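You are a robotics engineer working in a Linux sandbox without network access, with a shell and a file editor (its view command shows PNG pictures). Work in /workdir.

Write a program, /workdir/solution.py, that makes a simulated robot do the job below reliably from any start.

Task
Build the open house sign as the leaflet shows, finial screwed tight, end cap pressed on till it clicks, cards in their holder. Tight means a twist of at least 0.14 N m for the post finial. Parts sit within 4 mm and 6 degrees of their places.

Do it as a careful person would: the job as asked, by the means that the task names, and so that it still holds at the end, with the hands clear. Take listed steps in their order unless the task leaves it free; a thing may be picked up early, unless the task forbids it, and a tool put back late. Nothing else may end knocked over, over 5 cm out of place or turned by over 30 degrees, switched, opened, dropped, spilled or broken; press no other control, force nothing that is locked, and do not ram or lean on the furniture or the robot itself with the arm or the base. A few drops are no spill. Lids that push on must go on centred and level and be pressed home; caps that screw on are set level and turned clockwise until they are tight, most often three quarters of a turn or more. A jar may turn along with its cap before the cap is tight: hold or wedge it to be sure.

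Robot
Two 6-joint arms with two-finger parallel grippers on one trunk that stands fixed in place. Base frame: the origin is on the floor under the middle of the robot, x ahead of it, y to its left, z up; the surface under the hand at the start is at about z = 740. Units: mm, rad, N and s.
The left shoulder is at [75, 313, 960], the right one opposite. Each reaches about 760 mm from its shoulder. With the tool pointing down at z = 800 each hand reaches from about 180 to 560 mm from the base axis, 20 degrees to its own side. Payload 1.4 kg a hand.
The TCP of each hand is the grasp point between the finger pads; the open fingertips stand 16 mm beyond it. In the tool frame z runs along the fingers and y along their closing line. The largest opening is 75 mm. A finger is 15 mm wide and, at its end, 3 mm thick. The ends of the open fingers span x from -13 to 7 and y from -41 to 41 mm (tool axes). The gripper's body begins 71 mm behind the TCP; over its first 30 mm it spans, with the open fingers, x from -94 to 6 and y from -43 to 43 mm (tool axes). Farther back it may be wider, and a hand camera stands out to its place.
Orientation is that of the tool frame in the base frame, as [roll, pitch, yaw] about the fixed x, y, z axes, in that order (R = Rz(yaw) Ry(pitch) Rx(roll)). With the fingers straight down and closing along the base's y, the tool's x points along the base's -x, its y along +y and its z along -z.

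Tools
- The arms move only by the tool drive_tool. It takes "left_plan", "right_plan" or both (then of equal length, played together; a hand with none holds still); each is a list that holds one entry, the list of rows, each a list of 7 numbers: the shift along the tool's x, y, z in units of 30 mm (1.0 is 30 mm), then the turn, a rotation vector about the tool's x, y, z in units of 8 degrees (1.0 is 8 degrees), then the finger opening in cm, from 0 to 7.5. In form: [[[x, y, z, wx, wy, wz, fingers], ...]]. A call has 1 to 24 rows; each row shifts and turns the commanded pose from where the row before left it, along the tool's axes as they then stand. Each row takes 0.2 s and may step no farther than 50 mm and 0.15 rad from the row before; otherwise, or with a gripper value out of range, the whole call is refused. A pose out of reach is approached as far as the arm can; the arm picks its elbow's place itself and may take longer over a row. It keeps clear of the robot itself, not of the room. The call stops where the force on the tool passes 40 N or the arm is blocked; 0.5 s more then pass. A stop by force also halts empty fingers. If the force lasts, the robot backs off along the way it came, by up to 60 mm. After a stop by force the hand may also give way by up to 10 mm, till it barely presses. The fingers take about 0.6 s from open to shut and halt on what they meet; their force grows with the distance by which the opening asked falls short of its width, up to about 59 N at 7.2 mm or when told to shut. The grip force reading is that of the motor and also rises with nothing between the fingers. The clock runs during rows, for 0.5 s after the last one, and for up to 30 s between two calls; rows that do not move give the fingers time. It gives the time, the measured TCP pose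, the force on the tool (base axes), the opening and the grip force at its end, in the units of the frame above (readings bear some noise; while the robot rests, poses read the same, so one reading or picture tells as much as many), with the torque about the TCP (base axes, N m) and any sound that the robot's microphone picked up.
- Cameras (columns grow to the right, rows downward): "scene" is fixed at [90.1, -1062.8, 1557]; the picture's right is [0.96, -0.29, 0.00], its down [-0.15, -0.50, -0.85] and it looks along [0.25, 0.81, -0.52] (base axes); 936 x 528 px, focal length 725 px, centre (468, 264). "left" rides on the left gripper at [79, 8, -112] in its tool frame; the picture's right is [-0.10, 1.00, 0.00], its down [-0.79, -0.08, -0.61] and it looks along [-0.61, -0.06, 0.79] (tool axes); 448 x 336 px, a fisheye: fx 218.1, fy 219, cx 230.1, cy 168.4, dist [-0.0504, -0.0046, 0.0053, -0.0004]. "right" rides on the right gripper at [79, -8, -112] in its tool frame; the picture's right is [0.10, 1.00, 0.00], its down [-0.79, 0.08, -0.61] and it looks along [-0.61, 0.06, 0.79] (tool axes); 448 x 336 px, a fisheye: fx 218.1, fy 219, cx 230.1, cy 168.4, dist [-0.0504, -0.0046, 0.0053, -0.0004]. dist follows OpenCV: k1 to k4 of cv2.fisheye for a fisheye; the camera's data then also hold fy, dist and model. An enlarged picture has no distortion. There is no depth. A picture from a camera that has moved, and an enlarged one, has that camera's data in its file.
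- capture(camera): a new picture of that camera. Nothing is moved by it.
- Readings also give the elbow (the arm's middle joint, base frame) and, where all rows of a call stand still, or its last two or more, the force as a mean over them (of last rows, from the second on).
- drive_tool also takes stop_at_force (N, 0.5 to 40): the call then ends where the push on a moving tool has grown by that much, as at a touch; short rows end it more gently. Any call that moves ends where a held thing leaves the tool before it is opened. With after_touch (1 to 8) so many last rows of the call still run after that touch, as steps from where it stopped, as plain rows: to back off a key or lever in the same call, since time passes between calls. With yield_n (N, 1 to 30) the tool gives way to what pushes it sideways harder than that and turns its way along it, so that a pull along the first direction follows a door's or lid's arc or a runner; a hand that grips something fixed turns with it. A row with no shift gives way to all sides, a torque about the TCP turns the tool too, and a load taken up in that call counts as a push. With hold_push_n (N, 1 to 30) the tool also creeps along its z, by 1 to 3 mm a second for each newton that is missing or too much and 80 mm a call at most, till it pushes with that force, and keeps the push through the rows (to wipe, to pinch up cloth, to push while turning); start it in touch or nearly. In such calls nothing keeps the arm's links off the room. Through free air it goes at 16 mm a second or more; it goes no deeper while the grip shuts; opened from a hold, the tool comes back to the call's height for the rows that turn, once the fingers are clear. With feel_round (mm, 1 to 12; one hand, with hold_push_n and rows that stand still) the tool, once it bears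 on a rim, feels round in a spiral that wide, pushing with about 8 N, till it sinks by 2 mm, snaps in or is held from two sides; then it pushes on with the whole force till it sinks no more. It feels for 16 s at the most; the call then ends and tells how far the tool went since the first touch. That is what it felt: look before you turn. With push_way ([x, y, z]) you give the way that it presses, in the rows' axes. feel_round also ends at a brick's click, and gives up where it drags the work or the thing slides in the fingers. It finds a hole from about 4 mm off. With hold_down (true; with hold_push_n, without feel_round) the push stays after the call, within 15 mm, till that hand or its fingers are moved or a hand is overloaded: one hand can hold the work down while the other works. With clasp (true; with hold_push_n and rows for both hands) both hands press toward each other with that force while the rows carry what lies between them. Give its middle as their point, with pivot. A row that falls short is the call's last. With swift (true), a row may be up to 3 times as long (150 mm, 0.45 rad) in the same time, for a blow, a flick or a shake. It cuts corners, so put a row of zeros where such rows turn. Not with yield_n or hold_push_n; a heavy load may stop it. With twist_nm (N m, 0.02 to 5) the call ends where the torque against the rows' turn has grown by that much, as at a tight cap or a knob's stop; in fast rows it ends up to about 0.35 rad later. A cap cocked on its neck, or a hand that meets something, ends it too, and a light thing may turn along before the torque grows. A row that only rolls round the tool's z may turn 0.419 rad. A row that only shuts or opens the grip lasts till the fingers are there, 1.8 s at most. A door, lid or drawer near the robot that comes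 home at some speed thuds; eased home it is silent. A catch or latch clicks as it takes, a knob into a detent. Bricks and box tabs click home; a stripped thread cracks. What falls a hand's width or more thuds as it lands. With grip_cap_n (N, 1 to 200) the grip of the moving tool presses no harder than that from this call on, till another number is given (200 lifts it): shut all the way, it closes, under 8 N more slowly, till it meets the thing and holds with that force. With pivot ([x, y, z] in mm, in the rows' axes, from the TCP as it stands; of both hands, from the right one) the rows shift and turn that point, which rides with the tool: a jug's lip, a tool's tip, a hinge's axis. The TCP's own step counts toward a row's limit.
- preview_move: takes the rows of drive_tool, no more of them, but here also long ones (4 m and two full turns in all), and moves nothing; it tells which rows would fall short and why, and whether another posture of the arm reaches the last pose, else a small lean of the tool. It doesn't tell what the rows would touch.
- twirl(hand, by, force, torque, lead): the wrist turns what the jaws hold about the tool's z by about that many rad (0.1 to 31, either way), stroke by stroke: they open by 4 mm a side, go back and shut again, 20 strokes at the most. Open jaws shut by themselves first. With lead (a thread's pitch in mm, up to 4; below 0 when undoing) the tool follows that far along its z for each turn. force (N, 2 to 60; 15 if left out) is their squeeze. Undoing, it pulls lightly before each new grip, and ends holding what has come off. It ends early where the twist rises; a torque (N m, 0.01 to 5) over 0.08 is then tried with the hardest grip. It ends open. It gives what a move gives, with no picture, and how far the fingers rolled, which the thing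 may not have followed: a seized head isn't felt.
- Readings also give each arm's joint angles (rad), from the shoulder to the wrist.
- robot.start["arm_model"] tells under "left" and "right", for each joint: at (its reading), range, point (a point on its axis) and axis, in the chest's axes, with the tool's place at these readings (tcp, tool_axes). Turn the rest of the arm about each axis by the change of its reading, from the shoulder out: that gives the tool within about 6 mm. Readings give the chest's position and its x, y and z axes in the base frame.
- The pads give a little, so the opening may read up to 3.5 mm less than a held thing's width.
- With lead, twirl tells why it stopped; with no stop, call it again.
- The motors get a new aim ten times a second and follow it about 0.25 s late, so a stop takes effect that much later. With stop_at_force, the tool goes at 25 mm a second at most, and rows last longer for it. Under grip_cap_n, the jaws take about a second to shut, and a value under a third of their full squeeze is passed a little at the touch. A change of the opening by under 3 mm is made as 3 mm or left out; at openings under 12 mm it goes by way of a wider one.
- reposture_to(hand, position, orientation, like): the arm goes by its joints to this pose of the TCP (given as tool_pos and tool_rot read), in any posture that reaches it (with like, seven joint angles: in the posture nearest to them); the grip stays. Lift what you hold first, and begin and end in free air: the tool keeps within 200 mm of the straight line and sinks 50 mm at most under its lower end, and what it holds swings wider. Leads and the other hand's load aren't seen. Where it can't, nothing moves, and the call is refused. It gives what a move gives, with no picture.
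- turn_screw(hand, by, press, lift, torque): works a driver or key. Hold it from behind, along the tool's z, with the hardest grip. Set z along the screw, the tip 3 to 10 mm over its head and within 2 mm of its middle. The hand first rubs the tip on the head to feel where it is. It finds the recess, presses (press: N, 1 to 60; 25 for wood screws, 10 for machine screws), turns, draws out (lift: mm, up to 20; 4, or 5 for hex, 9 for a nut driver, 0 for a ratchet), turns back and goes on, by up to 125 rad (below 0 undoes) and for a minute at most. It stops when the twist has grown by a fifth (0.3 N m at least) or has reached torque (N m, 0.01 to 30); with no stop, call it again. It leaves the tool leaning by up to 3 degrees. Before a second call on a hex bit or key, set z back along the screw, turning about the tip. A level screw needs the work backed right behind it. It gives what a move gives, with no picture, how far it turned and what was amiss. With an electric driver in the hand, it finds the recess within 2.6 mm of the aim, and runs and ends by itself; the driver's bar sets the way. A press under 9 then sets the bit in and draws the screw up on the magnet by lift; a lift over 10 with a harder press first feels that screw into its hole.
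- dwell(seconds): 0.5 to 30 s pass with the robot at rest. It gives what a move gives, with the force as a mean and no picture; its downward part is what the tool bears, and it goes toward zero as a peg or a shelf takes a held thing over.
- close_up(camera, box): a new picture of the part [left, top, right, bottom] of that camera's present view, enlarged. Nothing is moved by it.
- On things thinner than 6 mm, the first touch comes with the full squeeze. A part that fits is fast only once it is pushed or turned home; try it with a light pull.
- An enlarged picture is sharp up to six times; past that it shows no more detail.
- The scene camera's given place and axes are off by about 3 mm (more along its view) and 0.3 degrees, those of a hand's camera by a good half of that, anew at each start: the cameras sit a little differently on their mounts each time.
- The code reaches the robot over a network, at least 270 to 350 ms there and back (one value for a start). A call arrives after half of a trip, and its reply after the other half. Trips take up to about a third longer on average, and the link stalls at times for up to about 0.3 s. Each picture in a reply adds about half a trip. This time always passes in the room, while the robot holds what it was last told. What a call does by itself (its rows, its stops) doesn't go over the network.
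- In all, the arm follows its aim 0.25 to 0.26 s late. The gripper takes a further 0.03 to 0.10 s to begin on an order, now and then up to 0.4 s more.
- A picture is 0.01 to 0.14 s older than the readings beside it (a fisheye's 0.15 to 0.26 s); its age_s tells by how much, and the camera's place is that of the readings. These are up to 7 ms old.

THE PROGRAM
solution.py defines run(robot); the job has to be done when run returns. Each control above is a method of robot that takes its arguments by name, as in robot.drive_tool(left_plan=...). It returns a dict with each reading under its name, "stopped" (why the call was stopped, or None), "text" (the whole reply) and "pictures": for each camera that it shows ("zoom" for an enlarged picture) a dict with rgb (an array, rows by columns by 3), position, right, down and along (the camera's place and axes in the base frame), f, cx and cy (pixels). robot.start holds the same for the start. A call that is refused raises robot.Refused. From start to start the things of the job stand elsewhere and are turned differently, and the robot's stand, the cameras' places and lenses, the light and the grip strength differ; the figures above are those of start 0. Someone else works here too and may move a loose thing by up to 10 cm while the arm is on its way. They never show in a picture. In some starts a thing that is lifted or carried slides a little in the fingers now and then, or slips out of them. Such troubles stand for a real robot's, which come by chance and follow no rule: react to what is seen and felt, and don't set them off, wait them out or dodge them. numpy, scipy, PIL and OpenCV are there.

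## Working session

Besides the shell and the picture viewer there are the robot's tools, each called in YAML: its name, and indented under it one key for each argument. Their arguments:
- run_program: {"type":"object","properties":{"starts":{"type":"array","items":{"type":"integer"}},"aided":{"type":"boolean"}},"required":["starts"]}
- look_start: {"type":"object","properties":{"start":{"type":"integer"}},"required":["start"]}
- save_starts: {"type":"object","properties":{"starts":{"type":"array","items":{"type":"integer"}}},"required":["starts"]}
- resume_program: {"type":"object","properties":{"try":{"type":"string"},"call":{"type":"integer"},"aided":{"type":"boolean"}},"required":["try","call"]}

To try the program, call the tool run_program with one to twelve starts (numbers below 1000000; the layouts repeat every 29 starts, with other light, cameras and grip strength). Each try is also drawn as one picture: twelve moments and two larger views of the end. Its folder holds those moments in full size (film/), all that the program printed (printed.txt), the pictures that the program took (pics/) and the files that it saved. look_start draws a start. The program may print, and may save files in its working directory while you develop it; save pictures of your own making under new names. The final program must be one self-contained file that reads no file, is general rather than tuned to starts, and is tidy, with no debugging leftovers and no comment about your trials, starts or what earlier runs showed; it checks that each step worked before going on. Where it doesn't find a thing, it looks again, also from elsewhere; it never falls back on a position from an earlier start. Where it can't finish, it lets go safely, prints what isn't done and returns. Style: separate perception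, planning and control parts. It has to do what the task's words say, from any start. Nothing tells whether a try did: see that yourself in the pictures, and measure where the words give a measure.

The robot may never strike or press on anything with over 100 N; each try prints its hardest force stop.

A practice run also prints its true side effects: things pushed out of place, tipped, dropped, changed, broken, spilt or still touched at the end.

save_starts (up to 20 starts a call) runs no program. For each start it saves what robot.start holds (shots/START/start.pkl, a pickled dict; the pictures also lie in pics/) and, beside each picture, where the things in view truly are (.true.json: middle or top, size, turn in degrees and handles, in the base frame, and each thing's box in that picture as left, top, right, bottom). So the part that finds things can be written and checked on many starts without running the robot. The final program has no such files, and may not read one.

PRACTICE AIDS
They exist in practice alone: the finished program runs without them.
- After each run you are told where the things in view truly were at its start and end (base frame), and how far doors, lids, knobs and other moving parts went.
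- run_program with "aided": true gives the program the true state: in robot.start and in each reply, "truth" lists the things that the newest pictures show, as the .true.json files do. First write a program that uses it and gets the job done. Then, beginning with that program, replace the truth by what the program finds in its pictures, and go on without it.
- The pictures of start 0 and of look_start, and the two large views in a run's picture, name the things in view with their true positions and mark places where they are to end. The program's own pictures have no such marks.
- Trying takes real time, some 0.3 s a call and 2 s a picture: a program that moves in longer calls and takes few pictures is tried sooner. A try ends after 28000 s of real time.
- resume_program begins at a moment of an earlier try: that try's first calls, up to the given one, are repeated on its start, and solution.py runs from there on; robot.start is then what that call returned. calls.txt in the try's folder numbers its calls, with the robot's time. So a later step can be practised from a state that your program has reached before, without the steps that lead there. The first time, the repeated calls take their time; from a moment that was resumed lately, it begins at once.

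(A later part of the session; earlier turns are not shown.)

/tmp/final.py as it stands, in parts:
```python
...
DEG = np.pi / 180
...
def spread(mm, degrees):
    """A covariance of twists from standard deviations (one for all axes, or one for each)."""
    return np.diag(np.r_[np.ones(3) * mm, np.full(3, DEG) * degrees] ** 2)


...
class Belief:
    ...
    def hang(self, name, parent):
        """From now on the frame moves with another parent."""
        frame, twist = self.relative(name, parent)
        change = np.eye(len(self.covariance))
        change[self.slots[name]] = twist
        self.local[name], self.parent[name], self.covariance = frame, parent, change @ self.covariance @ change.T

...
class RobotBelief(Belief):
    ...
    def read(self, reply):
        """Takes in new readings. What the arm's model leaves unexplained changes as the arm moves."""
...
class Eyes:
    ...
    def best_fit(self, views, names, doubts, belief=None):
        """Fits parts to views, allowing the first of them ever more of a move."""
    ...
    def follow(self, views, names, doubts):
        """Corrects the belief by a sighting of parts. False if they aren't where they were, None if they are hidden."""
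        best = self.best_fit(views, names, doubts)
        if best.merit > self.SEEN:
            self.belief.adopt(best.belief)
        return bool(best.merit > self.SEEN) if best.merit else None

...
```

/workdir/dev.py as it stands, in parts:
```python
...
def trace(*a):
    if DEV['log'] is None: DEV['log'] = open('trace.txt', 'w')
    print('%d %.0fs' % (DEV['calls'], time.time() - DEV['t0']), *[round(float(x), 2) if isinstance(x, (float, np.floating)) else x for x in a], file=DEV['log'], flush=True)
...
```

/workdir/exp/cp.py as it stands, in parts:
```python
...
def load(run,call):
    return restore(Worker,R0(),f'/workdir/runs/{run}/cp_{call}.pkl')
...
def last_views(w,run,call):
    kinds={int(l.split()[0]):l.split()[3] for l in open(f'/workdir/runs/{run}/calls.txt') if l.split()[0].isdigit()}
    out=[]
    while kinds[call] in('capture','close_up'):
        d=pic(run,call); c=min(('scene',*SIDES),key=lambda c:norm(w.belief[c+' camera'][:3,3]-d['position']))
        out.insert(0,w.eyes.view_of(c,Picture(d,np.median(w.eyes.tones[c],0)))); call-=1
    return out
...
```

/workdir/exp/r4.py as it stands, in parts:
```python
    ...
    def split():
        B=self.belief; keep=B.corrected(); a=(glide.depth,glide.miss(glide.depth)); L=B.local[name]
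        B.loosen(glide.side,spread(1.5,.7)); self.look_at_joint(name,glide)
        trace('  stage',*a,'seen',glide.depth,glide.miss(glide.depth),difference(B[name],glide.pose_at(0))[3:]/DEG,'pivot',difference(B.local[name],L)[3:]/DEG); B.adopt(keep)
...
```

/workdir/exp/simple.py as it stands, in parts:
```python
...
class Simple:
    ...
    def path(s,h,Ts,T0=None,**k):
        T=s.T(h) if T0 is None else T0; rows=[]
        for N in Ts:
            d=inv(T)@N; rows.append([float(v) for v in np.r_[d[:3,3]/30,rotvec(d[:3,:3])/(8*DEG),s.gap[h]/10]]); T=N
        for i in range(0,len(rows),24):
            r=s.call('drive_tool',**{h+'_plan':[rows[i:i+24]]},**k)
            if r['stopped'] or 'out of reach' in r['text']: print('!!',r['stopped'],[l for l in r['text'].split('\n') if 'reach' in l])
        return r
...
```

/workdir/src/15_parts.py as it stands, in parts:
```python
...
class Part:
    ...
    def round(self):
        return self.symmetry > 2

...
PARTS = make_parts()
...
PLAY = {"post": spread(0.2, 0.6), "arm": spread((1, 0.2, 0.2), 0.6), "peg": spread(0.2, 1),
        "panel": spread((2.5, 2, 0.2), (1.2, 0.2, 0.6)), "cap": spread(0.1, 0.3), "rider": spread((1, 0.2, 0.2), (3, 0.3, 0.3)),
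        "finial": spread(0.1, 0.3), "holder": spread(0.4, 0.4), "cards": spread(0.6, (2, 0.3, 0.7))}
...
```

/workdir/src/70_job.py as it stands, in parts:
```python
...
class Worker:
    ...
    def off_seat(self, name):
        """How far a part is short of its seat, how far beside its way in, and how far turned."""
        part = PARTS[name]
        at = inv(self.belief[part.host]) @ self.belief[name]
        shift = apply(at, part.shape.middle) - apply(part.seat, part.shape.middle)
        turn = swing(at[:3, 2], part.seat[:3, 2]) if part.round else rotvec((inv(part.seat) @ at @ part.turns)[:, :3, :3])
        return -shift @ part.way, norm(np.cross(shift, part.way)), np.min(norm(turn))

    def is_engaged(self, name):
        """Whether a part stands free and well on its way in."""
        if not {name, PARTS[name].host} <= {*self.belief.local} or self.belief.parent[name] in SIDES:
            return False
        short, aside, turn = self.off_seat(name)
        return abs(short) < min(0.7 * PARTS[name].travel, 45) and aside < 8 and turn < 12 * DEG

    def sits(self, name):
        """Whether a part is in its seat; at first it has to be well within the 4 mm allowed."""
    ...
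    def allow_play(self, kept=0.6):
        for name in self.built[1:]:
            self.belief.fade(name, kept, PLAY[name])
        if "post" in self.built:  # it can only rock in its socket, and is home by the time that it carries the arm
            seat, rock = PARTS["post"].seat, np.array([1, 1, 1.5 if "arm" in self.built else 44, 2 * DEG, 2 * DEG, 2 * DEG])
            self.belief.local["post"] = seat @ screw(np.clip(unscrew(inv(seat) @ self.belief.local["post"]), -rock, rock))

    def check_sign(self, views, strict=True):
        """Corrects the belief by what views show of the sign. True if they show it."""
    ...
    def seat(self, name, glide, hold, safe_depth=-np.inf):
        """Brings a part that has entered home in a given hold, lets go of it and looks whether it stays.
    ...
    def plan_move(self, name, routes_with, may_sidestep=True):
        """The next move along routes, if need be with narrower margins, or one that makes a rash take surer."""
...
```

View /workdir/v/a.png

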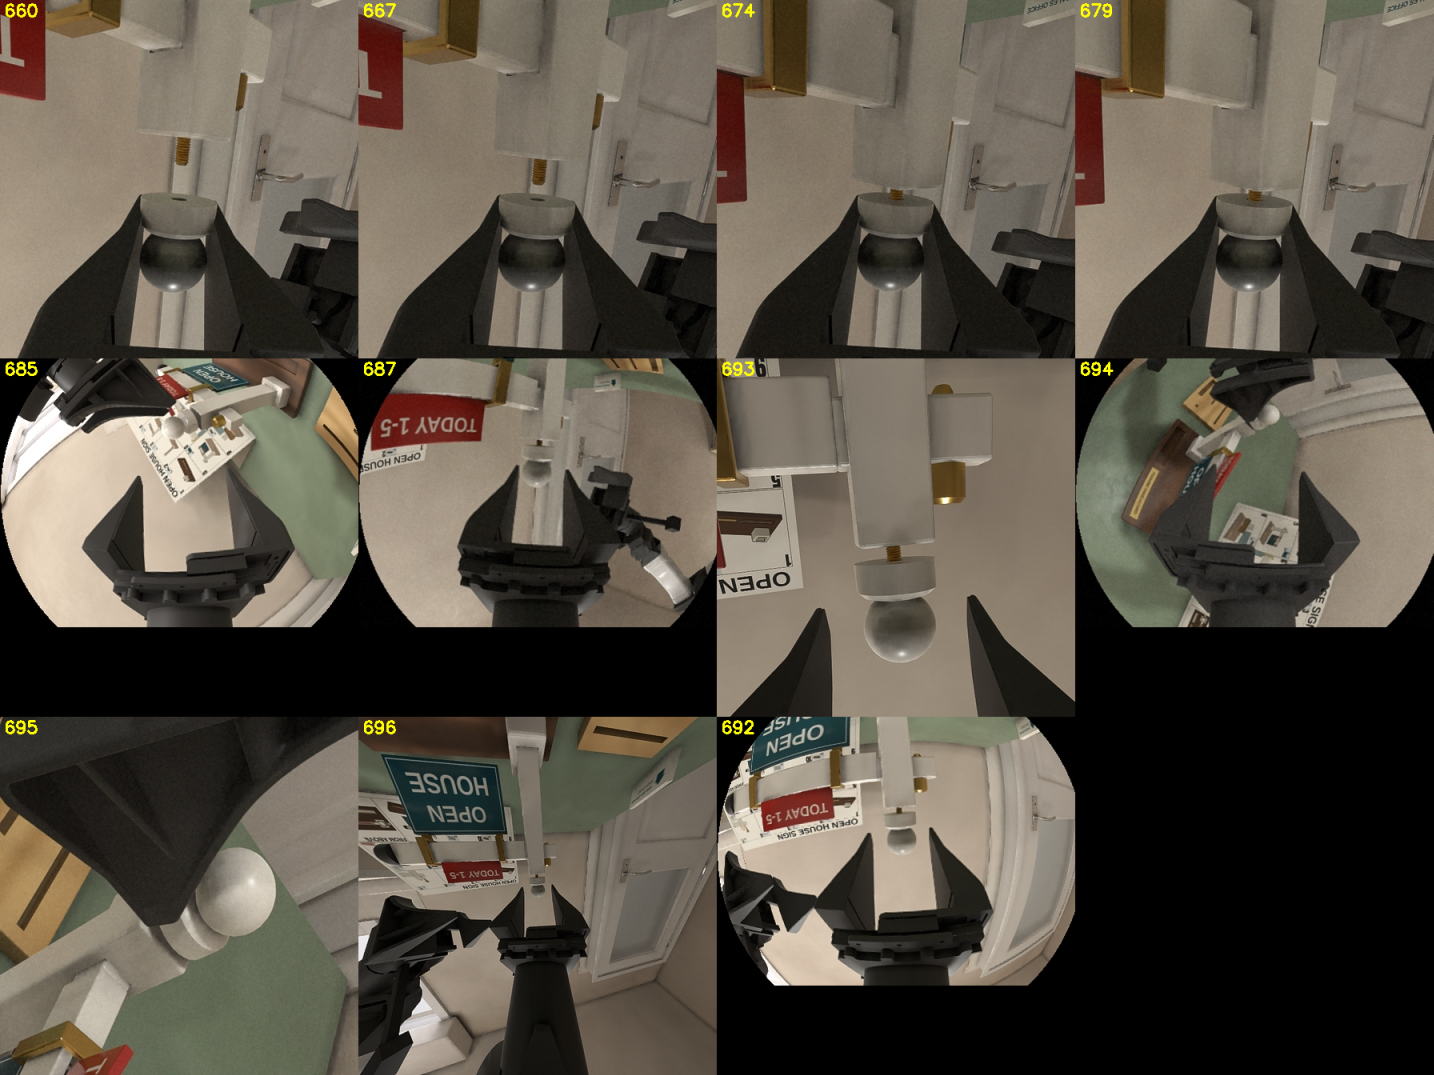

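```bash
cd /workdir && cat > exp/jolt.py <<'E'
import glob,re,sys
for d in sorted(glob.glob('runs/%s*'%sys.argv[1])):
    try: L=open(d+'/trace.txt').read().split('\n')
    except: continue
    last=None; on=False; ev=[]
    for l in L:
        if 'MOVE finial place' in l: on=True; ev=[l.split()[5][0]]
        if on and (' steer -2.5' in l or ' press ' in l): ev.append(re.sub(r'\s+',' ',' '.join(re.findall(r'(?:steer -2.5|-> \S+) \[[^\]]*\]',l))).replace('steer -2.5','s'))
        if on and 'fit#' in l and 'base' in l: ev.append(l.split()[-2])
        if on and 'heard' in l: ev.append(l.split('heard')[1][:12])
        if ' SIGN ' in l:
            m={k:float(v) for k,v in re.findall(r'(ar|pa|ri|z)([+-]?[\d.]+)',l.split('true')[-1])}
            if on and last:
                print(d[5:].replace('start',''),' '.join('%s%+.0f'%(k,m.get(k,99)-last.get(k,0)) for k in ('ar','pa','ri','z')),'|',' '.join(ev)[:150]); on=False
            last=m
E
python3 exp/jolt.py '05[4-7]'
```

```text
054_103 ar+1 pa+0 ri+2 z+0 | l 1.7mm 1.6mm s [-0.78 -0.3 0. ] s [-0.23 0.53 -0. ] -> 1.1 [-0.12 1.15 0.01] -> 5.0 [-0.43 0.93 0.01] 0.8mm -> 5.26 [0.17 0.6 0.01] 0.4mm 1.4mm
054_125 ar+0 pa-0 ri+1 z+0 | r 1.5mm 3.7mm s [-1.71 0.26 1.19] s [-1.08 -0.5 0.37] s [ 0.5 -0.68 0.13] s [ 0.38 -0.56 -0.48] -> 1.24 [1.76 2.03 0.02] -> 6.01 [1.01 2.58 0.02] 2.5m
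054_38 ar+0 pa+0 ri+0 z+0 | r 1.9mm 1.2mm s [-0.46 1.17 -0.32] s [-0.3 1.22 -0.06] s [ 0.36 0.08 -0.48] -> 5.92 [-0.2 0.16 0. ] 1.1mm -> 6.35 [0.58 0.49 0. ] 1.5mm 0.1mm
054_42 ar-0 pa+0 ri+0 z+0 | r 1.8mm 0.6mm s [ 0.33 0.41 -0.28] -> 4.84 [-1.21 0.09 0.01] 0.6mm -> 5.97 [ 0.36 -1.55 -0.02] 1.4mm 0.1mm
054_44 ar+2 pa+4 ri-1 z+0 | r 4.2mm 1.0mm s [0.53 0.6 0.73] s [-0.19 0.37 -2.35] -> 3.32 [-0.47 0.26 0. ] -> 5.64 [-0.89 0.26 0.01] 0.8mm -> 5.31 [-0.23 0.58 0.01] 1.1mm 0.0mm
054_47 ar+0 pa+1 ri+0 z+0 | r 1.0mm 0.4mm s [-0.16 -0.46 -0.02] -> 5.2 [-0.42 -0.24 -0. ] 0.5mm -> 5.25 [ 0.52 -0.51 -0. ] 0.6mm 0.1mm
054_48 ar-1 pa+0 ri+1 z+0 | r 1.5mm 0.7mm s [ 0.07 0.25 -0.56] -> 2.28 [0.58 1.67 0.02] -> 5.03 [ 0.33 -0.27 -0. ] 0.3mm -> 5.0 [ 0.57 -0.75 -0.01] 0.1mm 0.2mm
054_51 ar-0 pa+0 ri+1 z+0 | l 2.0mm 0.5mm s [-1.51 -0.71 -0.1 ] s [-0.78 -0.47 -0.89] s [-0.78 -0.47 -0.89] s [-0.78 -0.47 -0.89] -> 5.4 [-0.51 0.43 0. ] 1.3mm -> 5.63 [ 1.45 -2.
054_56 ar+0 pa+0 ri+0 z+0 | r 0.9mm 1.0mm s [-0.76 -1.35 -1.69] s [-0.26 -1.19 -1.46] s [ 0.35 -0.63 -1.11] s [ 0.95 -0.06 0.15] -> 0.26 [0.12 0.36 0. ] -> 5.03 [-0.29 0.13 0. ] 
054_74 ar+0 pa+0 ri+1 z+0 | r 1.2mm 1.1mm s [-0.03 0.34 -1.53] -> 3.51 [-0.41 0.51 0. ] -> 5.74 [-0.16 0.14 0. ] 0.5mm -> 6.32 [-1.23 -1.07 -0.01] 1.3mm 0.1mm
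054_96 ar-0 pa+0 ri+1 z+0 | r 1.0mm 1.4mm s [ 0.3 -0.36 1.18] -> 5.37 [-0.28 -0.61 -0. ] 2.3mm -> 6.15 [ 1.23 -0.23 -0.01] 1.7mm 0.2mm
055_200 ar+0 pa+0 ri+0 z+0 | r 1.0mm 1.4mm s [0.39 0.38 0.33] -> 4.84 [-0.83 -0.1 0. ] 0.7mm -> 6.46 [0.76 0.36 0. ] 1.6mm 0.0mm
055_201 ar+0 pa+1 ri+0 z+0 | r 1.6mm 0.6mm s [-0.55 -0.05 1.2 ] -> 3.65 [-1.16 0.49 0. ] -> 5.22 [0.38 0.38 0. ] 1.8mm -> 4.88 [0.14 0.08 0. ] 1.0mm 0.0mm
055_202 ar+0 pa+0 ri+0 z+0 | r 1.0mm
055_202 ar+0 pa+0 ri+0 z+0 | r 1.4mm 1.2mm s [ 0.26 -0.18 0.88] -> 0.53 [-0.35 1.73 0.02] -> 0.76 [-0.29 1.93 0.02] 2.2mm 2.8mm s [ 0.89 -0.98 -0.18] s [ 0.48 -0.14 0.26] -> 4.52 
055_203 ar+0 pa+0 ri+1 z+0 | l 1.7mm 1.4mm s [0.12 0.48 1.46] -> 4.42 [-0.17 0.31 0. ] 0.6mm -> 4.67 [0.97 0.68 0.01] 2.3mm 2.7mm
055_204 ar+0 pa+1 ri+0 z+0 | r 0.5mm 1.4mm s [ 0.18 -0.65 -0.45] s [ 0.18 -0.65 -0.45] s [0.06 0.45 0.24] -> 1.86 [-0.22 -0.34 -0. ] -> 6.26 [-0.06 -0.47 -0. ] 1.7mm -> 5.86 [0.2 
055_205 ar+1 pa-1 ri-1 z+0 | r 2.4mm 1.3mm s [0.27 0.36 0.83] -> 3.72 [-1.11 0.49 0. ] -> 5.23 [-0.37 1.76 0.02] 2.2mm -> 5.2 [0.57 1.09 0.02] 1.1mm 0.3mm
055_206 ar+0 pa-1 ri+0 z+0 | r 3.3mm 1.0mm s [-0.78 0.22 -0.85] s [-0.73 0.25 0.08] s [ 0.04 -0.6 -1.01] s [ 0.08 -0.62 -2.12] -> 4.24 [-0.9 1.34 0.01] 1.3mm -> 5.37 [0.27 0.51 0.
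055_207 ar+0 pa+0 ri+0 z+0 | l 0.7mm 1.2mm s [-0.06 0.61 1.6 ] s [-0.58 -0.17 0.16] s [-0.58 -0.17 0.16] s [-0.58 -0.17 0.16] -> 2.52 [0.41 0.39 0. ] -> 5.61 [0.49 0.02 0. ] 0.9mm
055_208 ar+0 pa-0 ri+0 z+0 | r 2.3mm 1.5mm s [0.18 0.39 0.9 ] -> 4.71 [ 0.01 -0.07 -0. ] 0.4mm -> 5.48 [ 0.06 -0.44 -0.01] 0.7mm 0.1mm
055_209 ar+0 pa+0 ri+0 z+0 | r 1.3mm 0.2mm s [-0.43 -0.18 -0.38] -> 3.96 [ 0.82 -0.34 -0. ] -> 5.21 [ 1.52 -0.22 -0. ] 1.0mm -> 5.19 [0.51 0.55 0. ] 1.1mm 0.0mm
055_210 ar+0 pa+0 ri+0 z+0 | l 1.6mm 1.3mm s [ 1.28 0.97 -1.7 ] s [ 0.28 -0.44 -2.01] -> 3.62 [-0.53 -0.49 -0.01] -> 4.62 [-0.35 -0.62 -0.01] 1.0mm -> 5.26 [-0.21 -0.65 -0.01] 0.8
055_211 ar+0 pa+1 ri+0 z+0 | r 2.0mm 0.4mm s [ 0.59 -0.31 1.24] s [ 0.61 -0.26 1.43] s [ 0.58 -0.29 1.39] s [-0.03 0.56 1.36] -> 1.71 [-0.54 -0.14 -0. ] -> 5.27 [-0.01 0.23 0. ] 1
056_212 ar+0 pa+1 ri+1 z+0 | r 0.7mm 2.2mm s [-0.73 1.42 -1.19] s [ 0.12 0.86 -0.77] s [ 0.79 -0.07 -0.74] s [ 0.79 -0.07 -0.74] -> 5.33 [-1.02 0.21 0. ] 1.1mm -> 5.26 [2.39 3.86 
056_213 ar-1 pa-5 ri-1 z+0 | l 2.7mm 0.7mm s [ 0.77 -0.14 -1.4 ] s [ 0.36 -1.33 -1.32] s [ 1.29 -2.04 3.12] s [-0.69 0.43 -1.88] -> 3.15 [-0.85 -0.63 -0.01] -> 4.09 [0.26 0.45 0. 
056_214 ar+0 pa+0 ri+0 z+0 | r 1.3mm 0.4mm s [-0.27 0.46 -0.13] -> 2.44 [-0.4 -0.29 -0. ] -> 4.64 [ 0.21 -1.69 -0.01] 1.5mm -> 4.9 [ 1.38 -1.82 0. ] 1.6mm 0.1mm
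056_215 ar+0 pa+0 ri+0 z+0 | r 2.2mm 0.6mm s [-0.78 0.61 0.87] s [-0.23 -0.24 1.02] -> 4.77 [-0.78 -0.58 -0. ] 2.1mm -> 5.51 [ 0.45 -0.1 -0. ] 0.7mm 0.1mm
056_216 ar+0 pa+0 ri+0 z+0 | r 1.9mm 0.2mm s [-0.37 -0.26 -0.13] -> 2.87 [-0.77 -0.5 -0.01] -> 5.44 [-0.4 -0.13 -0. ] 0.9mm -> 5.5 [ 0.4 -0.98 -0.01] 0.8mm 0.1mm
056_217 ar+0 pa+0 ri+0 z+0 | l 1.4mm 1.4mm s [ 0.17 -0.46 0.79] -> 4.34 [-0.36 -0.03 -0. ] 0.6mm -> 6.39 [0.41 1.19 0.01] 1.7mm 2.7mm
056_218 ar+0 pa+0 ri+0 z+0 | r 2.9mm 1.7mm s [ 0.02 -0.32 -1.04] -> 0.36 [-0.56 0.78 0.01] -> 1.86 [0.04 1.36 0.01] 1.4mm 1.1mm s [ 0.55 -1.52 -0.48] s [0.36 0.47 0.41] -> 4.81 [ 
056_219 ar+0 pa+0 ri+0 z+0 | r 3.2mm 0.3mm s [ 0.6 -0.61 -0.04] s [ 0.83 -0.36 0.15] s [0.23 0.55 0.18] s [0.23 0.55 0.18] -> 2.68 [ 0.93 -0.82 -0.01] -> 6.16 [0.02 0.1 0. ] 0.9mm
056_220 ar+0 pa+0 ri+0 z+0 | r 1.7mm 3.4mm s [-0.35 0.81 0.71] s [ 0.44 -0.17 0.75] -> 5.12 [ 0.28 -1. -0.01] 1.0mm -> 5.4 [0.42 0.15 0. ] 0.7mm 0.5mm
056_221 ar+1 pa+0 ri+0 z+0 | r 2.0mm 0.7mm s [-0.56 -0.2 -0.63] s [-0.27 -0.02 -0.64] -> 3.56 [0.12 0.59 0.01] -> 6.2 [ 0.68 -0.41 -0. ] 1.1mm -> 5.36 [ 0.46 -0.19 -0. ] 0.4mm 0.1
056_222 ar+0 pa-0 ri+0 z+0 | r 1.6mm 1.0mm s [-0.5 0.79 0.93] s [-0.52 0.72 0.02] s [0.11 0.01 1.24] -> 4.38 [-0.07 -0.39 -0.01] 0.9mm -> 5.62 [ 0.23 -1.72 -0.02] 1.6mm 1.0mm
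056_223 ar+0 pa+0 ri+0 z+0 | r 2.1mm 1.9mm s [ 0.45 1.24 -0.91] s [ 0.3 0.92 -1.73] s [ 1.03 -0.1 -1.45] s [ 0.24 0.78 -1.4 ] -> 4.32 [-1.02 -0.77 -0.01] 1.0mm -> 5.7 [-0.48 -0.51
057_224 ar+1 pa-0 ri+0 z+0 | r 0.6mm 0.7mm s [-0.95 0.62 0.69] s [-0.66 0.81 0.11] s [-0.38 0.99 -0.46] s [ 0.04 0.12 -0.46] -> 5.14 [-0.63 0.03 -0. ] 0.9mm -> 5.36 [0.49 0.16 0.0
057_225 ar+1 pa-1 ri+0 z+0 | l 3.9mm 0.4mm s [ 0.43 1.18 -0.42] s [-0.28 0.42 -2.19] -> 1.77 [ 2.46 -1.8 -0.01] -> 5.25 [ 1.79 -0.97 -0.01] 0.5mm -> 6.16 [0.45 0.19 0. ] 1.5mm 2.7
057_226 ar+1 pa+0 ri+0 z+0 | r 1.8mm 1.0mm s [ 0.06 -0.28 0.13] -> 4.84 [ 0.26 -1.48 -0.01] 1.7mm -> 6.07 [-0.03 -0.49 -0. ] 1.5mm 0.1mm
057_227 ar+0 pa+0 ri+0 z+0 | r 0.4mm 1.9mm s [-0.38 -0.12 -0.51] -> 4.97 [-0.38 -0.17 -0. ] 0.2mm -> 5.89 [-0.16 0.92 0.01] 1.2mm 0.0mm
057_228 ar+0 pa+0 ri+0 z+0 | r 1.7mm 4.6mm s [-0.25 -0.82 0.02] s [ 0.41 1.27 -1.21] s [ 0.69 0.48 -1.22] s [ 0.69 0.48 -1.22] -> 3.94 [-0.92 0.17 0. ] -> 4.49 [ 0.31 -2.06 -0.02]
057_229 ar+0 pa+0 ri+0 z+0 | r 1.3mm 3.0mm s [ 0.38 -1.07 -0.41] s [ 0.09 -0.08 -1.15] -> 5.1 [-0.94 0.56 0.01] 1.0mm -> 6.7 [-0.13 0.19 0. ] 1.8mm 0.1mm
057_230 ar+1 pa+6 ri+1 z+0 | r 2.1mm 1.0mm s [ 0.08 0.44 -0.66] -> 1.63 [-0.3 0.1 -0. ] -> 1.27 [1.38 0.88 0.01] 1.0mm 1.6mm s [ 0.07 0.67 -2.15] s [ 0.31 0.81 -2.16] s [-0.19 0.2
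057_231 ar+3 pa+7 ri+2 z+8 | r 1.0mm 0.6mm s [-0.04 0.59 0.5 ] -> 4.54 [ 0.59 -1.08 -0.01] 3.3mm -> 5.71 [-0.06 0.49 0. ] 1.5mm 0.2mm
057_232 ar+1 pa+0 ri+0 z+0 | l 1.5mm 1.9mm s [-0.83 1. 1.3 ] s [-0.56 0.63 1.38] s [-0.49 0.52 0.42] s [-0.46 0.45 -0.51] -> 1.55 [1.34 0.87 0.01] -> 5.77 [1.15 0.21 0. ] 1.1mm ->
057_233 ar+0 pa+4 ri+2 z+0 | r 2.0mm 0.6mm s [-0.56 -0.21 1.35] -> 1.94 [ 0.54 -0.52 -0.01] -> 5.89 [ 1.04 -0.18 -0. ] 1.5mm -> 5.85 [-0.05 1.83 0.02] 2.3mm 0.0mm
057_234 ar-0 pa+0 ri+0 z+0 | r 0.8mm 1.7mm s [-0.21 -0.72 0.08] s [ 0.1 -0.59 -0.12] s [ 0.1 -0.59 -0.12] s [-0.3 0.26 -2.12] -> 5.04 [-0.66 1.74 0.01] 0.8mm -> 5.6 [0.72 1.52 0.0
057_235 ar+0 pa+0 ri+0 z+0 | r 2.5mm 1.1mm s [-0.31 -2.28 -0.57] s [ 0.38 -0.65 1.19] s [ 0.38 -0.65 1.19] s [-0.26 0.25 1.21] -> 3.07 [-1.07 2.08 0.02] -> 4.99 [-0.41 2.05 0.02] 
```

```bash
cd /workdir && sed -n 19,40p exp/cp.py; cat src/38_eyes.py
```

```text
def last_views(w,run,call):
    kinds={int(l.split()[0]):l.split()[3] for l in open(f'/workdir/runs/{run}/calls.txt') if l.split()[0].isdigit()}
    out=[]
    while kinds[call] in('capture','close_up'):
        d=pic(run,call); c=min(('scene',*SIDES),key=lambda c:norm(w.belief[c+' camera'][:3,3]-d['position']))
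        out.insert(0,w.eyes.view_of(c,Picture(d,np.median(w.eyes.tones[c],0)))); call-=1
    return out
def pose_arms(w,run,calls):
    """sets the joints from whole pictures: calls={side:call}"""
    st=S.DEV['start']
    for side,c in calls.items():
        arm=Kinematics(side,st); mount=inv(arm.tool(arm.angles(st[f'{side}_joint angles'])))@camera_pose(st['pictures'][side])
        w.belief.q[side]=arm.solve(camera_pose(pic(run,c))@inv(mount))[0]; w.belief.gap[side]=75; w.belief.put(side,pose(),spread(1.5,.4),side+' arm')
    w.belief.follow_joints()
def case(run,n):
    w=load(run,min(int(f.split('_')[-1][:-4]) for f in glob.glob(f'/workdir/runs/{run}/cp_*')))
    name,b,vs=pickle.load(open(f'/workdir/runs/{run}/case_{n}.pkl','rb')); views=[]
    for s,f in b.pop('arms').items(): w.belief.arms[s].flaws=f
    vars(w.belief).update(b)
    for c,d in vs:
        p=Picture.__new__(Picture); vars(p).update(d,rgb=cv2.imdecode(d['rgb'],1).astype('f4')); views.append(w.eyes.view_of(c.split()[0],p))
    return w,name,views
# ======================================================================================
# Perception: taking pictures and following parts in them
# ======================================================================================

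class Eyes:
    WELL_SEEN, RECOGNISED, SEEN = 0.55, 0.46, 0.36  # merits of a sighting

    def __init__(self, robot, belief):
        self.robot, self.belief = robot, belief
        self.lenses = {camera: Picture(robot.start["pictures"][camera]) for camera in (*SIDES, "scene")}
        self.tones = {camera: [lens.table_tone] for camera, lens in self.lenses.items()}
        self.proof = dict.fromkeys(PARTS, 0.0)  # how clearly a part's marks have borne out its pose since it was found

    def view_of(self, camera, picture):
        back = inv(self.belief[f"{camera} camera"])
        robot = [(shape, back @ frame) for side in SIDES for shape, frame in self.belief.bodies(side, side != camera)]
        return View(picture, f"{camera} camera", robot)

    def overview(self, camera):
        """A whole picture of the table, from which the camera's colour cast is learnt unless a held part fills it."""
        if self.belief.load(camera):
            return self.whole(camera)
        picture = Picture(self.robot.capture(camera=camera)["pictures"][camera])
        self.tones[camera].append(picture.table_tone)
        return self.view_of(camera, picture)

    def whole(self, camera):
        data = self.robot.capture(camera=camera)["pictures"][camera]
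        return self.view_of(camera, Picture(data, np.median(self.tones[camera], 0)))

    def close(self, camera, centre, radius):
        """A list with an enlarged view of a ball in the room; it is empty if the camera looks elsewhere."""
        lens, seen = self.lenses[camera], apply(inv(self.belief[f"{camera} camera"]), centre)
        if seen[2] < 20 or not lens.shows(lens.project(seen)):
            return []
        widest = (lens.size if lens.bulge is None else lens.size[[1, 1]]) / 2 - 0.01
        half = widest * np.clip(radius / norm(seen) * lens.focal[1] / widest[1], 1 / 6, 0.7)
        middle = np.clip(lens.project(seen), half + 0.005, lens.size - half - 0.005)
        data = self.robot.close_up(camera=camera, box=np.r_[middle - half, middle + half].tolist())["pictures"]["zoom"]
        return [self.view_of(camera, Picture(data, np.median(self.tones[camera], 0)))]

    def in_sight(self, camera, spots, *left_out):
        """The share of spots that nothing hides from a camera."""
        view = self.view_of(camera, self.lenses[camera])
        seen = apply(inv(self.belief[view.camera]), spots)
        free = cast(view.things(self.belief, self.belief.poses(), *left_out), unit(seen))[0] > norm(seen)
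        return np.mean(free & view.picture.shows(view.picture.project(seen)) & (seen[:, 2] > 0))

    def best_fit(self, views, names, doubts, belief=None):
        """Fits parts to views, allowing the first of them ever more of a move."""
        best = None
        for doubt in doubts:
            trial = (belief or self.belief).corrected()
            trial.loosen(names[0], doubt)
            sighting = fit(trial, views, names)
            if best is None or sighting.merit > best.merit + 0.04 + 6 / max(sighting.expected, 1):
                best = sighting
            if best.merit > self.WELL_SEEN or not best.merit:
                break
        trace_fit(self.belief, best, views, names)
        return best

    def recalibrated(self, sighting, views, names):
        """A sighting, or a better one in which the flaws of an arm whose camera disagrees are found anew."""
        for side in SIDES:
            if sighting.found < 0.62 and sighting.expected > 150 and any(view.camera == f"{side} camera" for view in views):
                trial = sighting.belief.corrected()
                trial.doubt_arm(side, 0.6)
                other = fit(trial, views, names)
                gain = 0.04 if alike(other.belief[side], sighting.belief[side], 10, 6) else 0.15
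                likely = alike(other.belief[side], sighting.belief[side], 22, 7)
                if likely and other.expected > 150 and other.found > max(sighting.found + gain, 0.38 + gain):
                    trace("RECAL", side, sighting.expected, sighting.found, other.found, difference(other.belief[side], sighting.belief[side]) / (1, 1, 1, DEG, DEG, DEG))
                    sighting = other
        return sighting

    def follow(self, views, names, doubts):
        """Corrects the belief by a sighting of parts. False if they aren't where they were, None if they are hidden."""
        best = self.best_fit(views, names, doubts)
        if best.merit > self.SEEN:
            self.belief.adopt(best.belief)
        return bool(best.merit > self.SEEN) if best.merit else None

    def consider(self, views, name, at):
        """Moves a part to another pose on its parent, if views show it better there."""
        trial = self.belief.corrected()
        trial.local[name] = at
        if fit(trial, views, [name]).merit > fit(self.belief, views, [name]).merit:
            self.belief.adopt(trial)

    def shows_faintly(self, views, name, doubt):
        """Whether a part whose edges are dim from glare or shade has stayed; the belief is then corrected."""
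        sighting = self.best_fit(views, [name], [doubt])
        if stayed := sighting.found > 0.2 and paint_share(sighting.belief, views, name) > 0.5 and sighting.weakest > 0.08:
            self.belief.adopt(sighting.belief)
        return bool(stayed)

    def near_pinch(self, name, at, views, slips):
        """The best sighting of a held part near a pose in the hand; slips are (mm, degrees) between the pads."""
        trial, back = self.belief.corrected(), adjoint(inv(at))
        trial.local[name] = at
        doubts = [spread((mm, min(mm / 3, 1), mm), np.minimum(degrees * np.array([0.3, 1, 0.3]), (3, 90, 3))) for mm, degrees in slips]
        return self.best_fit(views, [name], [back @ doubt @ back.T for doubt in doubts], trial)

    def search_hand(self, name, views):
        """The best sighting of a held part that may have slid and turned far between the pads."""
        trial, side, body, guesses = self.belief.corrected(), self.belief.parent[name], Space([(PARTS[name].shape, pose())]), []
        pads = corners((-8, -0.4 * trial.gap[side], -12), (4, 0.4 * trial.gap[side], 12))
        for x, z, degrees in itertools.product(range(-28, 29, 14), range(-28, 29, 14), range(-90, 91, 15)):
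            at = trial.local[name] = shifted(turned(self.belief.local[name], degrees * DEG * Y, (0, 0, 0)), np.array([x, 0, z]))
            if body.clearance(inv(at)[None], pads)[0] < 4 and body.of_hand(inv(at)[None], trial.gap[side] + 6)[0] > -6:
                guesses.append((paint_share(trial, views, name) - np.hypot(x, z) / 200 - abs(degrees) / 400, at))
        best = Sighting(trial)
        for _, at in sorted(guesses, key=lambda guess: -guess[0])[:24]:
            best = max(best, self.near_pinch(name, at, views, [(6, 7)]), key=lambda each: each.merit)
            if best.merit > self.RECOGNISED:
                break
        return best

    def close_ups(self, name, at, count=2):
        """Enlarged views of a part at a pose, from the cameras that see it best."""
        shape, skin = PARTS[name].shape, apply(at, part_skin(name))
        middle = apply(at, shape.middle)
        merits = {camera: self.in_sight(camera, skin, name) - norm(self.belief[f"{camera} camera"][:3, 3] - middle) / 5000
                  for camera in self.lenses}
        return [view for camera in sorted(merits, key=merits.get)[-count:] if merits[camera] > 0.1
                for view in self.close(camera, middle, shape.radius + 25)]

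    def try_guess(self, name, guess, views, raised):
        """The best sighting of a part near a guessed pose, which may be the wrong way round."""
        def sighting_near(at, angle):
            trial, at = self.belief.corrected(), turned(at, angle * Z, apply(at, part.shape.middle))
            trial.put(name, at, on_table(at, 3 + part.shape.radius / 25, min(400 / part.shape.radius, 12), tilt, part.shape.middle))
            for other in contents:
                trial.put(other, RACK_SLOTS[other], spread((1, 0.5, 0.2), (2, 0.2, 0.5)), name)
            return fit(trial, views, [name, *contents])

        part, on_axis = PARTS[name], abs(guess[2, 2]) > 0.99
        contents = [other for other in RACK_SLOTS if name == "rack" and other not in self.belief.slots]
        views = views if name == "leaflet" else self.close_ups(name, guess)
        count = 1 if on_axis and (part.symmetry > 1 or part.footing) else 8 if part.round else 2
        tilt = 14 if raised else 2 if part.footing or (part.round and not on_axis) else 0.02 if name == "base" else 0.2
        best = max((sighting_near(guess, 2 * np.pi * k / count) for k in range(count)), key=lambda each: each.merit)
        if count == 2 and 0.25 < best.merit < 0.68:
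            best = max(best, sighting_near(best.belief[name], np.pi), key=lambda each: each.merit)
        if name in MARKS and best.merit > self.SEEN:
            best = self.right_way_round(name, best.belief, views)
        if part.host and best.merit:
            best.painted = paint_share(best.belief, views, name)
        trace_fit(best.belief, best, views, [name])
        return best

    def try_slot(self, name):
        """The best sighting of a part in its slot of the rack. It may stick cocked, or the rack be the other way round."""
        slot, best, views = RACK_SLOTS[name], Sighting(self.belief), {}
        for turn, degrees in ((0, 0), (0, -7), (0, 7), (0, -14), (0, 14), (np.pi, 0)):
            trial, rack = self.belief.corrected(), self.belief["rack"] @ pose(axes=rot(turn * Z))
            if turn:
                trial.put("rack", rack, on_table(rack, 2, 1))
            if turn not in views:
                views[turn] = self.close_ups(name, rack @ slot)
            at = turned(slot, degrees * DEG * Y, apply(slot, np.sign(degrees) * PARTS[name].shape.high[0] * X))
            trial.put(name, at, spread((1.5, 0.5, 2), (3, 3, 0.7)) if degrees else spread((1, 0.5, 0.5), (2, 0.5, 0.5)), "rack")
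            sighting = fit(fit(trial, views[turn], ["rack", name]).belief, views[turn], [name])
            sighting.painted = paint_share(sighting.belief, views[turn], name)
            trace_fit(trial, sighting, views[turn], [name])
            if sighting.merit > best.merit + 0.04:
                best = sighting
            if best.merit > self.WELL_SEEN:
                break
        return best

    def right_way_round(self, name, belief, views):
        """The best sighting among poses with the same outline.

        A part that is new hasn't been turned over, and one that hasn't fallen is likely to have the same side up.
        """
        options, at = [], belief[name]
        for twin in twins_of(name):
            up = (at @ twin)[2, :3]
            if name in self.belief.slots or up @ at[2, :3] > 0.9:
                trial = belief.corrected()
                trial.put(name, at @ twin, on_table(at @ twin, 1.5, 0.7, 1, PARTS[name].shape.middle))
                sighting = fit(trial, views, [name])
                bonus = 0.25 * mark_evidence(sighting.belief, views, name) + 0.03 * alike(twin, pose(), 1, 1)
                if name in self.belief.local:
                    bonus += 0.07 * (up @ self.belief[name][2, :3] > 0.9) + 0.05 * alike(at @ twin, self.belief[name], 150, 60)
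                options.append((sighting.found + bonus, sighting))
        trace("twins", name, [f"{100 * each.found:.0f}{100 * (score - each.found):+.0f}" for score, each in options])
        return max(options, key=lambda option: option[0])[1]

    def is_misread(self, name, views):
        """Whether a part's marks show it to be another way round than believed; the belief is then put right."""
        belief = self.belief
        if not MARKS.get(name) or name in belief.parent.values():
            return False
        evidence = mark_evidence(belief, views, name)
        if max(mark_evidence(belief, views, name, twin) for twin in twins_of(name)) < evidence + 0.5 + 0.6 * self.proof[name]:
            self.proof[name] = max(self.proof[name], evidence)
            return False
        other = self.right_way_round(name, belief, views)
        if is_same_place(name, other.belief[name], belief[name], 15, 20) or other.found < fit(belief, views, [name]).found - 0.05:
            return False
        other.belief.hang(name, belief.parent[name] if belief.parent[name] in SIDES else None)
        belief.adopt(other.belief)
        self.proof[name] = 0.0
        return True

    def guesses(self, name, scan, raised):
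        """The poses at which a scan suggests that a part be tried."""
        belief, part = self.belief, PARTS[name]
        rests = part.rests if name in belief.slots else part.rests[:1]
        rated = sorted((guess for rest in rests for guess in scan.guesses(name, rest, raised, 4)), key=lambda guess: -guess[0])
        guesses = [at for merit, at in rated[:6] if merit > max(0.12, 0.6 * rated[0][0])]
        if raised:
            supports = Space([(PARTS[other].shape, belief[other]) for other in ("base", "rack") if other in belief.local])
            guesses = [at for at in guesses if supports.clearance(at[None], part_skin(name))[0] < 3]
            return guesses + (list(belief[part.host] @ cocked_poses(name)) if belief.hangs_on(part.host, "base") else [])
        return guesses

    def find(self, name, overviews, missed=False, surely=False):
        """Looks for a part where it last was, then wherever whole pictures suggest. True if it is found.

        One that is missed may also lie on the base or the rack, lean against them, or be cocked in its seat.
        """
        belief, part = self.belief, PARTS[name]
        least, best = self.WELL_SEEN if surely else self.RECOGNISED if part.host else self.SEEN, Sighting(belief)
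        if name in belief.local:
            best = self.best_fit(overviews + self.close_ups(name, belief[name]), [name], [on_table(belief[name], 1, 1)])
        if name in RACK_SLOTS and "rack" in belief.local and best.merit <= self.WELL_SEEN:
            best = max(best, self.try_slot(name), key=lambda each: each.merit)
        for raised in (0, 14) if missed and part.host and name in belief.slots else (0,):
            if best.merit > (self.WELL_SEEN if missed else least):
                break
            scan = Scan(belief, overviews, {other: at for other, at in belief.poses().items() if not belief.hangs_on(other, name)})
            for count, guess in enumerate(self.guesses(name, scan, raised), 1):
                best = max(best, self.try_guess(name, guess, overviews, raised), key=lambda each: each.merit)
                if best.merit > self.WELL_SEEN and (name not in belief.slots or count >= len(part.rests)):
                    break
            trace("FIND", name, raised, best.merit, name in best.belief.local and off_truth(name, best.belief[name]))
        if best.merit > least:
            belief.adopt(best.belief)
            self.proof[name] = 0.0
            for other in RACK_SLOTS:
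                if belief.hangs_on(other, "rack"):
                    belief.hang(other, None)
        return best.merit > least


def on_table(frame, mm, degrees, tilt=0.0, pivot=(0, 0, 0)):
    """The doubt of a pose that may slide on the table and turn about one of its points."""
    lever = adjoint(pose(pivot))
    return lever @ in_own_axes(frame, spread((mm, mm, tilt / 3), (tilt, tilt, degrees))) @ lever.T
```

```bash
cd /workdir && cat > exp/t13.py <<'E'
import sys,time; sys.path.insert(0,'/workdir/exp')
from cp import *
os.chdir('/tmp'); run='057_start231'
w=load(run,688); B=w.belief; views=last_views(w,run,688); w.allow_play(); w.check_sign(views)
for name in ('arm','panel','rider'):
    sl=np.abs(PARTS[name].way @ PARTS[name].seat[:3, :3]) * PARTS[name].travel / 12
    for d in (PLAY[name], spread(4+sl,3)):
        s=w.eyes.best_fit(views,[name],[d]); print(name,s.merit,s.found,s.expected)
    print(w.eyes.follow(views,[name],[PLAY[name], spread(4+sl,3)]), np.round(np.divide(w.off_seat(name),(1,1,DEG)),1), w.is_engaged(name), w.sits(name))
B.hang('rider',None)
m=w.plan_move('rider',functools.partial(w.routes,'rider')); print(m.kind,m.side,m.cost,m.risk)
E
python3 exp/t13.py
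```

```text
arm 0.47833350284057347 0.53684133 203.44998
arm 0.402957589696037 0.5264423 203.44998
True [3.1 2.6 2.2] True True
panel 0.41560304316600144 0.58566034 233.54999
panel 0.41233150819426706 0.5816475 233.54999
True [4.9 1.2 1.5] True False
rider 0.2792041972085754 0.35705197 187.9
rider 0.4014894289714584 0.529568 213.9
True [8.3 1.1 3.2] False False
take right 2.0336416439998715 1.4845510167128262
```

```bash
cd /workdir && grep -l -E "z93[2-9]|z94" runs/0[345]*/trace.txt; grep -E "SIGN|height|heard|MOVE (finial|rider)|TROUBLE" runs/055_start203/trace.txt | sed -n '/MOVE rider/,$p' | cut -c1-150 | head -24
```

```text
runs/040_start2/trace.txt
runs/047_start28/trace.txt
runs/052_start74/trace.txt
runs/055_start202/trace.txt
runs/057_start231/trace.txt
444 1135s MOVE rider take left 13.09 2.85  
460 1156s MOVE rider hand over left 10.32 inf  
480 1191s MOVE rider place right 1.62 inf  
530 1276s SIGN {'rider': '-0.0/0.7'} true po+1.0 ar+0.0 pa-0.2 ri-0.5z929
535 1282s SIGN {'arm': '-0.1/2.3', 'panel': '0.4/1.3', 'rider': '-0.1/0.5'} true po+1.0 ar+0.0 pa-0.2 ri-0.5z929
535 1283s MOVE finial take left 5.27 4.78  
549 1298s MOVE finial place left 0.5 inf  
587 1358s SIGN {'finial': '6.3/0.1'} true po+1.0 ar+0.0 pa-0.2 ri+0.5z929
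597 1374s height 6.19 ['0.5', '0.0', '0.0'] true po+1.0 ar+0.0 pa-0.2 ri+0.5z929
606 1383s height 6.33 ['0.2', '0.3', '0.1'] true po+1.0 ar+0.0 pa-0.2 ri+0.5z929
614 1398s height 6.25 ['-0.9', '0.9', '0.0'] true po+1.0 ar+0.0 pa-0.2 ri+0.5z929
620 1408s height 6.42 ['-0.2', '0.7', '0.1'] true po+1.0 ar+0.0 pa-0.2 ri+0.5z929
637 1458s height 5.5 ['-0.2', '1.0', '-0.0'] true po+1.0 ar+0.0 pa-0.2 ri+0.5z929
654 1510s height 4.87 ['0.0', '0.8', '-0.0'] true po+1.0 ar+0.0 pa+0.8 ri+1.5z929
664 1552s TEXT drive_tool heard: thud
671 1566s height 4.05 ['2.4', '3.0', '-0.1'] true po+1.0 ar+3.0 pa+1.8
679 1579s SIGN {'post': '0.9/1.2', 'peg': '-0.6/0.5', 'finial': '3.6/0.2'} true po+1.0 ar+3.0 pa+1.8
684 1585s SIGN {'arm': '4.0/2.8', 'panel': '1.9/0.9', 'cap': '-0.0/0.3', 'rider': '-0.1/0.4'} true po+1.0 ar+3.0 pa+1.8
689 1592s SIGN {'rider': '0.1/0.6'} true po+1.0 ar+3.0 pa+1.8
695 1602s SIGN {'rider': '0.0/1.3'} true po+1.0 ar+3.0 pa+1.8
695 1602s TROUBLE the rider isn't seen on the sign
703 1610s SIGN {'finial': '3.5/0.1'} true po+1.0 ar+3.0 pa+1.8
708 1615s SIGN {'arm': '2.8/2.2', 'panel': '2.4/0.2'} true po+1.0 ar+3.0 pa+1.8
735 1683s MOVE rider take None inf inf 2.0 
```

```bash
cd /workdir && for r in 040_start2 047_start28 052_start74 055_start202; do echo == $r; grep -E "SIGN|height|heard|MOVE (finial|rider)|TROUBLE" runs/$r/trace.txt | grep -B2 -A3 -m1 -E "z93[2-9]|z94" | cut -c1-150; done; sed -n 60,118p src/15_parts.py
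```

```text
== 040_start2
1038 1965s MOVE rider place left 4.13  
1060 2009s TROUBLE the left hand can't reach that far
1067 2019s SIGN {'arm': '0.7/4.1', 'panel': '1.2/0.1'} true po+0.8 ar+2.0 pa-0.5 ri-0.5z945
1071 2026s SIGN {'panel': '1.2/2.0'} true po+0.8 ar+2.0 pa-0.5 ri-0.5z945
1085 2047s MOVE rider hand over left 9.95  
1103 2073s MOVE rider place right 1.61  
== 047_start28
866 2458s MOVE rider place left 4.59  
924 2603s TROUBLE the rider doesn't go home
931 2615s SIGN {'arm': '2.5/2.5', 'panel': '0.5/0.4'} true po+0.0 ar+4.0 pa-2.5 ri-1.5z948
981 2708s SIGN {'arm': '-0.8/2.8'} true po+0.0 ar+1.0 pa-1.5
981 2708s MOVE rider place left 5.77  
1056 2914s TROUBLE the rider doesn't go home
== 052_start74
908 2492s height 1.74 ['0.4', '0.8', '-0.5'] true po+1.1 ar+0.4 pa-0.2 ri-0.4z929
925 2547s height 1.27 ['0.4', '0.7', '-0.5'] true po+1.1 ar+0.4 pa-0.2 ri-0.4z929
945 2646s height 0.52 ['3.5', '-3.7', '-0.4'] true po+1.1 ar+3.3 pa-4.2 ri+1.6z935
954 2659s SIGN {'peg': '-0.2/0.5', 'finial': '0.4/0.1'} true po+1.1 ar+3.3 pa-4.2 ri+1.6z935
960 2669s SIGN {'arm': '3.5/1.8', 'panel': '-4.0/0.2', 'rider': '5.1/0.9'} true po+1.1 ar+3.3 pa-4.2 ri+1.6z935
988 2719s SIGN {'arm': '-0.1/2.4'} true po+1.1 ar-0.9 pa-4.2 ri-0.5z929
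== 055_start202
437 1192s MOVE rider place right 0.63 inf  
448 1213s TROUBLE the right hand met something
454 1220s SIGN {'arm': '0.1/2.1', 'panel': '-0.3/0.7'} true po+1.0 ar+0.0 pa-1.2 ri+0.5z947
468 1243s MOVE rider place right 3.36 inf  
501 1297s SIGN {'rider': '-0.1/0.3'} true po+1.0 ar+0.0 pa-1.2 ri+0.5z929
506 1302s SIGN {'arm': '-0.2/2.1', 'panel': '-0.1/0.3', 'rider': '-0.1/0.4'} true po+1.0 ar+0.0 pa-1.2 ri+0.5z929
        arm.line(8 * side + (-56, 0, -22), 8 * side + (0, 0, -22), side, -Z, 1)
    arm.edges = arm.edges[arm.distance(arm.edges[:, :3]) < 0.5]
    peg = Shape().rod(pose(), [(2.7, 0), (3.85, 1.3), (3.85, 26)], BRASS).rod(pose(), [(8, 26), (8, 38), (6, 40)], BRASS)
    panel = Shape().block((-65, -2.5, 0), (65, 2.5, 79), TEAL, 0.5)
    for x in (-52, 52):
        panel.block((x - 5, -12.3, 85.7), (x + 5, 12.3, 122.7), BRASS, 1, [((x - 5, -9.15, 88.8), (x + 5, 9.15, 119.7))])
        panel.solid(corners((x - 4, -2.5, 79), (x + 4, 2.5, 85.7)), BRASS)
    cap = Shape().rod(pose(), [(15, 0), (15, 11.5)], BLACK).dome((0, 0, 11.5), (15, 15, 7.5), BLACK)
    cap.edges = cap.edges[cap.edges[:, 2] < 1]
    rider = Shape().block((-42, -2.5, 0), (42, 2.5, 32), RED, 1)
    finial = Shape().rod(pose(), [(16, 0), (16, 11)], WHITE, 0.3).dome((0, 0, 27), (15, 15, 15), WHITE)
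    finial.hole((0, 0, 0), -Z, 3.3)
    holder = Shape().block((-49, -13, 0), (49, 13, 28), TAN, 1, [((-45.5, -7.5, 4), (45.5, 7.5, 28))])
    cards = Shape().block((-44.5, -6.5, 0), (44.5, 6.5, 51), WHITE, 1)
    return {
        "base": Part(base, BROWN, 1, pinches=[((-85, 25, 47), line, 46, 0) for line in (X, Y)]),
        "bench": Part(bench, ANY, 1),  # the wall behind the table and the counter beside it, from where the base first lies
        "rack": Part(rack, TAN, 1),
        "leaflet": Part(leaflet, ANY, 1, yaws=(-180, -45)),
        "post": Part(post, WHITE, 2, (ON_END, ON_SIDE),
                     [((0, 0, z), line, 28, abs(z - 90) / 20) for z in (25, 80, 100, 120, 140, 185) for line in (X, Y)]
                     + [((0, 0, 160), Y, 28, 3.5)],
                     "base", pose((-85, 25, 12)), -Z, 44, corner=(14, 14, 0)),
        "arm": Part(arm, WHITE, 1, (UPRIGHT, ON_SIDE, ON_SIDE.T, INVERTED),
                    [((x, 0, -14), line, width, abs(x - 55) / 30) for x in (20, 45, 70, 95, 120, 145, 170)
                     for line, width in ((Y, 16), (Z, 28))],
                    "post", pose((14, 0, 172.3)), -X, 56, [(-56, 0, -11)], (0, 8, 11)),
        "peg": Part(peg, BRASS, 24, (UPRIGHT, rot(X * 81 * DEG), INVERTED),
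                    [((x, 0, 33 + abs(x) / 2), Y, 16, abs(x) / 2) for x in (-2, 0, 2)] + [((0, 0, 8), Y, 7.7, 1)],
                    "arm", pose((-39.5, 0, -26)), -Z, 26, steady=(5, 0), spare=10),
        "panel": Part(panel, TEAL, 1, (UPRIGHT, rot(X * 83.5 * DEG), rot(-X * 83.5 * DEG)),
                      [((x, 0, z), Y, width, cost) for x in (-52, 52)
                       for z, width, cost in ((106, 24.6, 0), (68, 5, 0.6), (40, 5, 1.5), (15, 5, 2.5))]
                      + [((x, y, 104.2), Z, 37, 12) for x in (-52, 52) for y in (-11.5, 11.5)]
                      + [((x, 0, 106), X, 10, 0.5) for x in (-52, 52)] + [((0, 0, 67), Y, 5, 0)],
                      "arm", pose((86.5, 0, -119.7)), -X, 156.5, [(-57, 0, 104.2), (47, 0, 104.2)], (0, 8, 14),
                      hollow=True, steady=(), lift=1.4, yaws=(-200, -20), footing=4),
        "cap": Part(cap, BLACK, 24, (UPRIGHT, ON_SIDE, INVERTED), [((0, 0, 8), Y, 30, 0), ((0, 0, 10), Y, 30, 0.2)],
                    "arm", pose((186, 0, -14), ON_END.T), -X, 10, bite=-1),
        "rider": Part(rider, RED, 1, (UPRIGHT, ON_SIDE, ON_SIDE.T, INVERTED),
                      [((x, 0, 22), Y, 5, abs(x) / 60) for x in (-32, -16, 0, 16, 32)]
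                      + [((x, y, 16), Z, 32, 2) for x in (-25, 25) for y in (-4, 4)],
                      "arm", pose((86.5, 0, -8)), -Z, 8, corner=(42, 2.5, 0), inset=(0, 2.5, 0),
                      steady=(4,), yaws=(-200, -20), footing=8),
        "finial": Part(finial, WHITE, 24, (rot(X * 93 * DEG), UPRIGHT), [((0, 0, 9), Y, 32, 0), ((0, 0, 28), Y, 30, 2)],
                       "post", pose((0, 0, 200)), -Z, 11, steady=(1, 0), bite=1.2),
        "holder": Part(holder, TAN, 2, (UPRIGHT, ON_SIDE, INVERTED),
                       [((x, 0, 16), Y, 26, abs(x) / 60) for x in (-36, -18, 0, 18, 36)]
                       + [((x, 0, 14), Z, 28, 1) for x in (-36, 0, 36)]
                       + [((x, y, 28), Y, 5.5, 12) for x in (-20, 20) for y in (-10.25, 10.25)],
                       "base", pose((-60, -39, 17)), -Z, 5, corner=(49, 13, 0), bite=2.5),
        "cards": Part(cards, WHITE, 2, (UPRIGHT, ON_SIDE, ON_END),
                      [((x, 0, 38), Y, 13, abs(x) / 60) for x in (-32, -16, 0, 16, 32)]
                      + [((x, y, 25.5), Z, 51, 6) for x in (-25, 25) for y in (-3.5, 3.5)],
                      "holder", pose((0, 0, 4)), -Z, 24, corner=(44.5, 6.5, 0)),
    }


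PARTS = make_parts()
```

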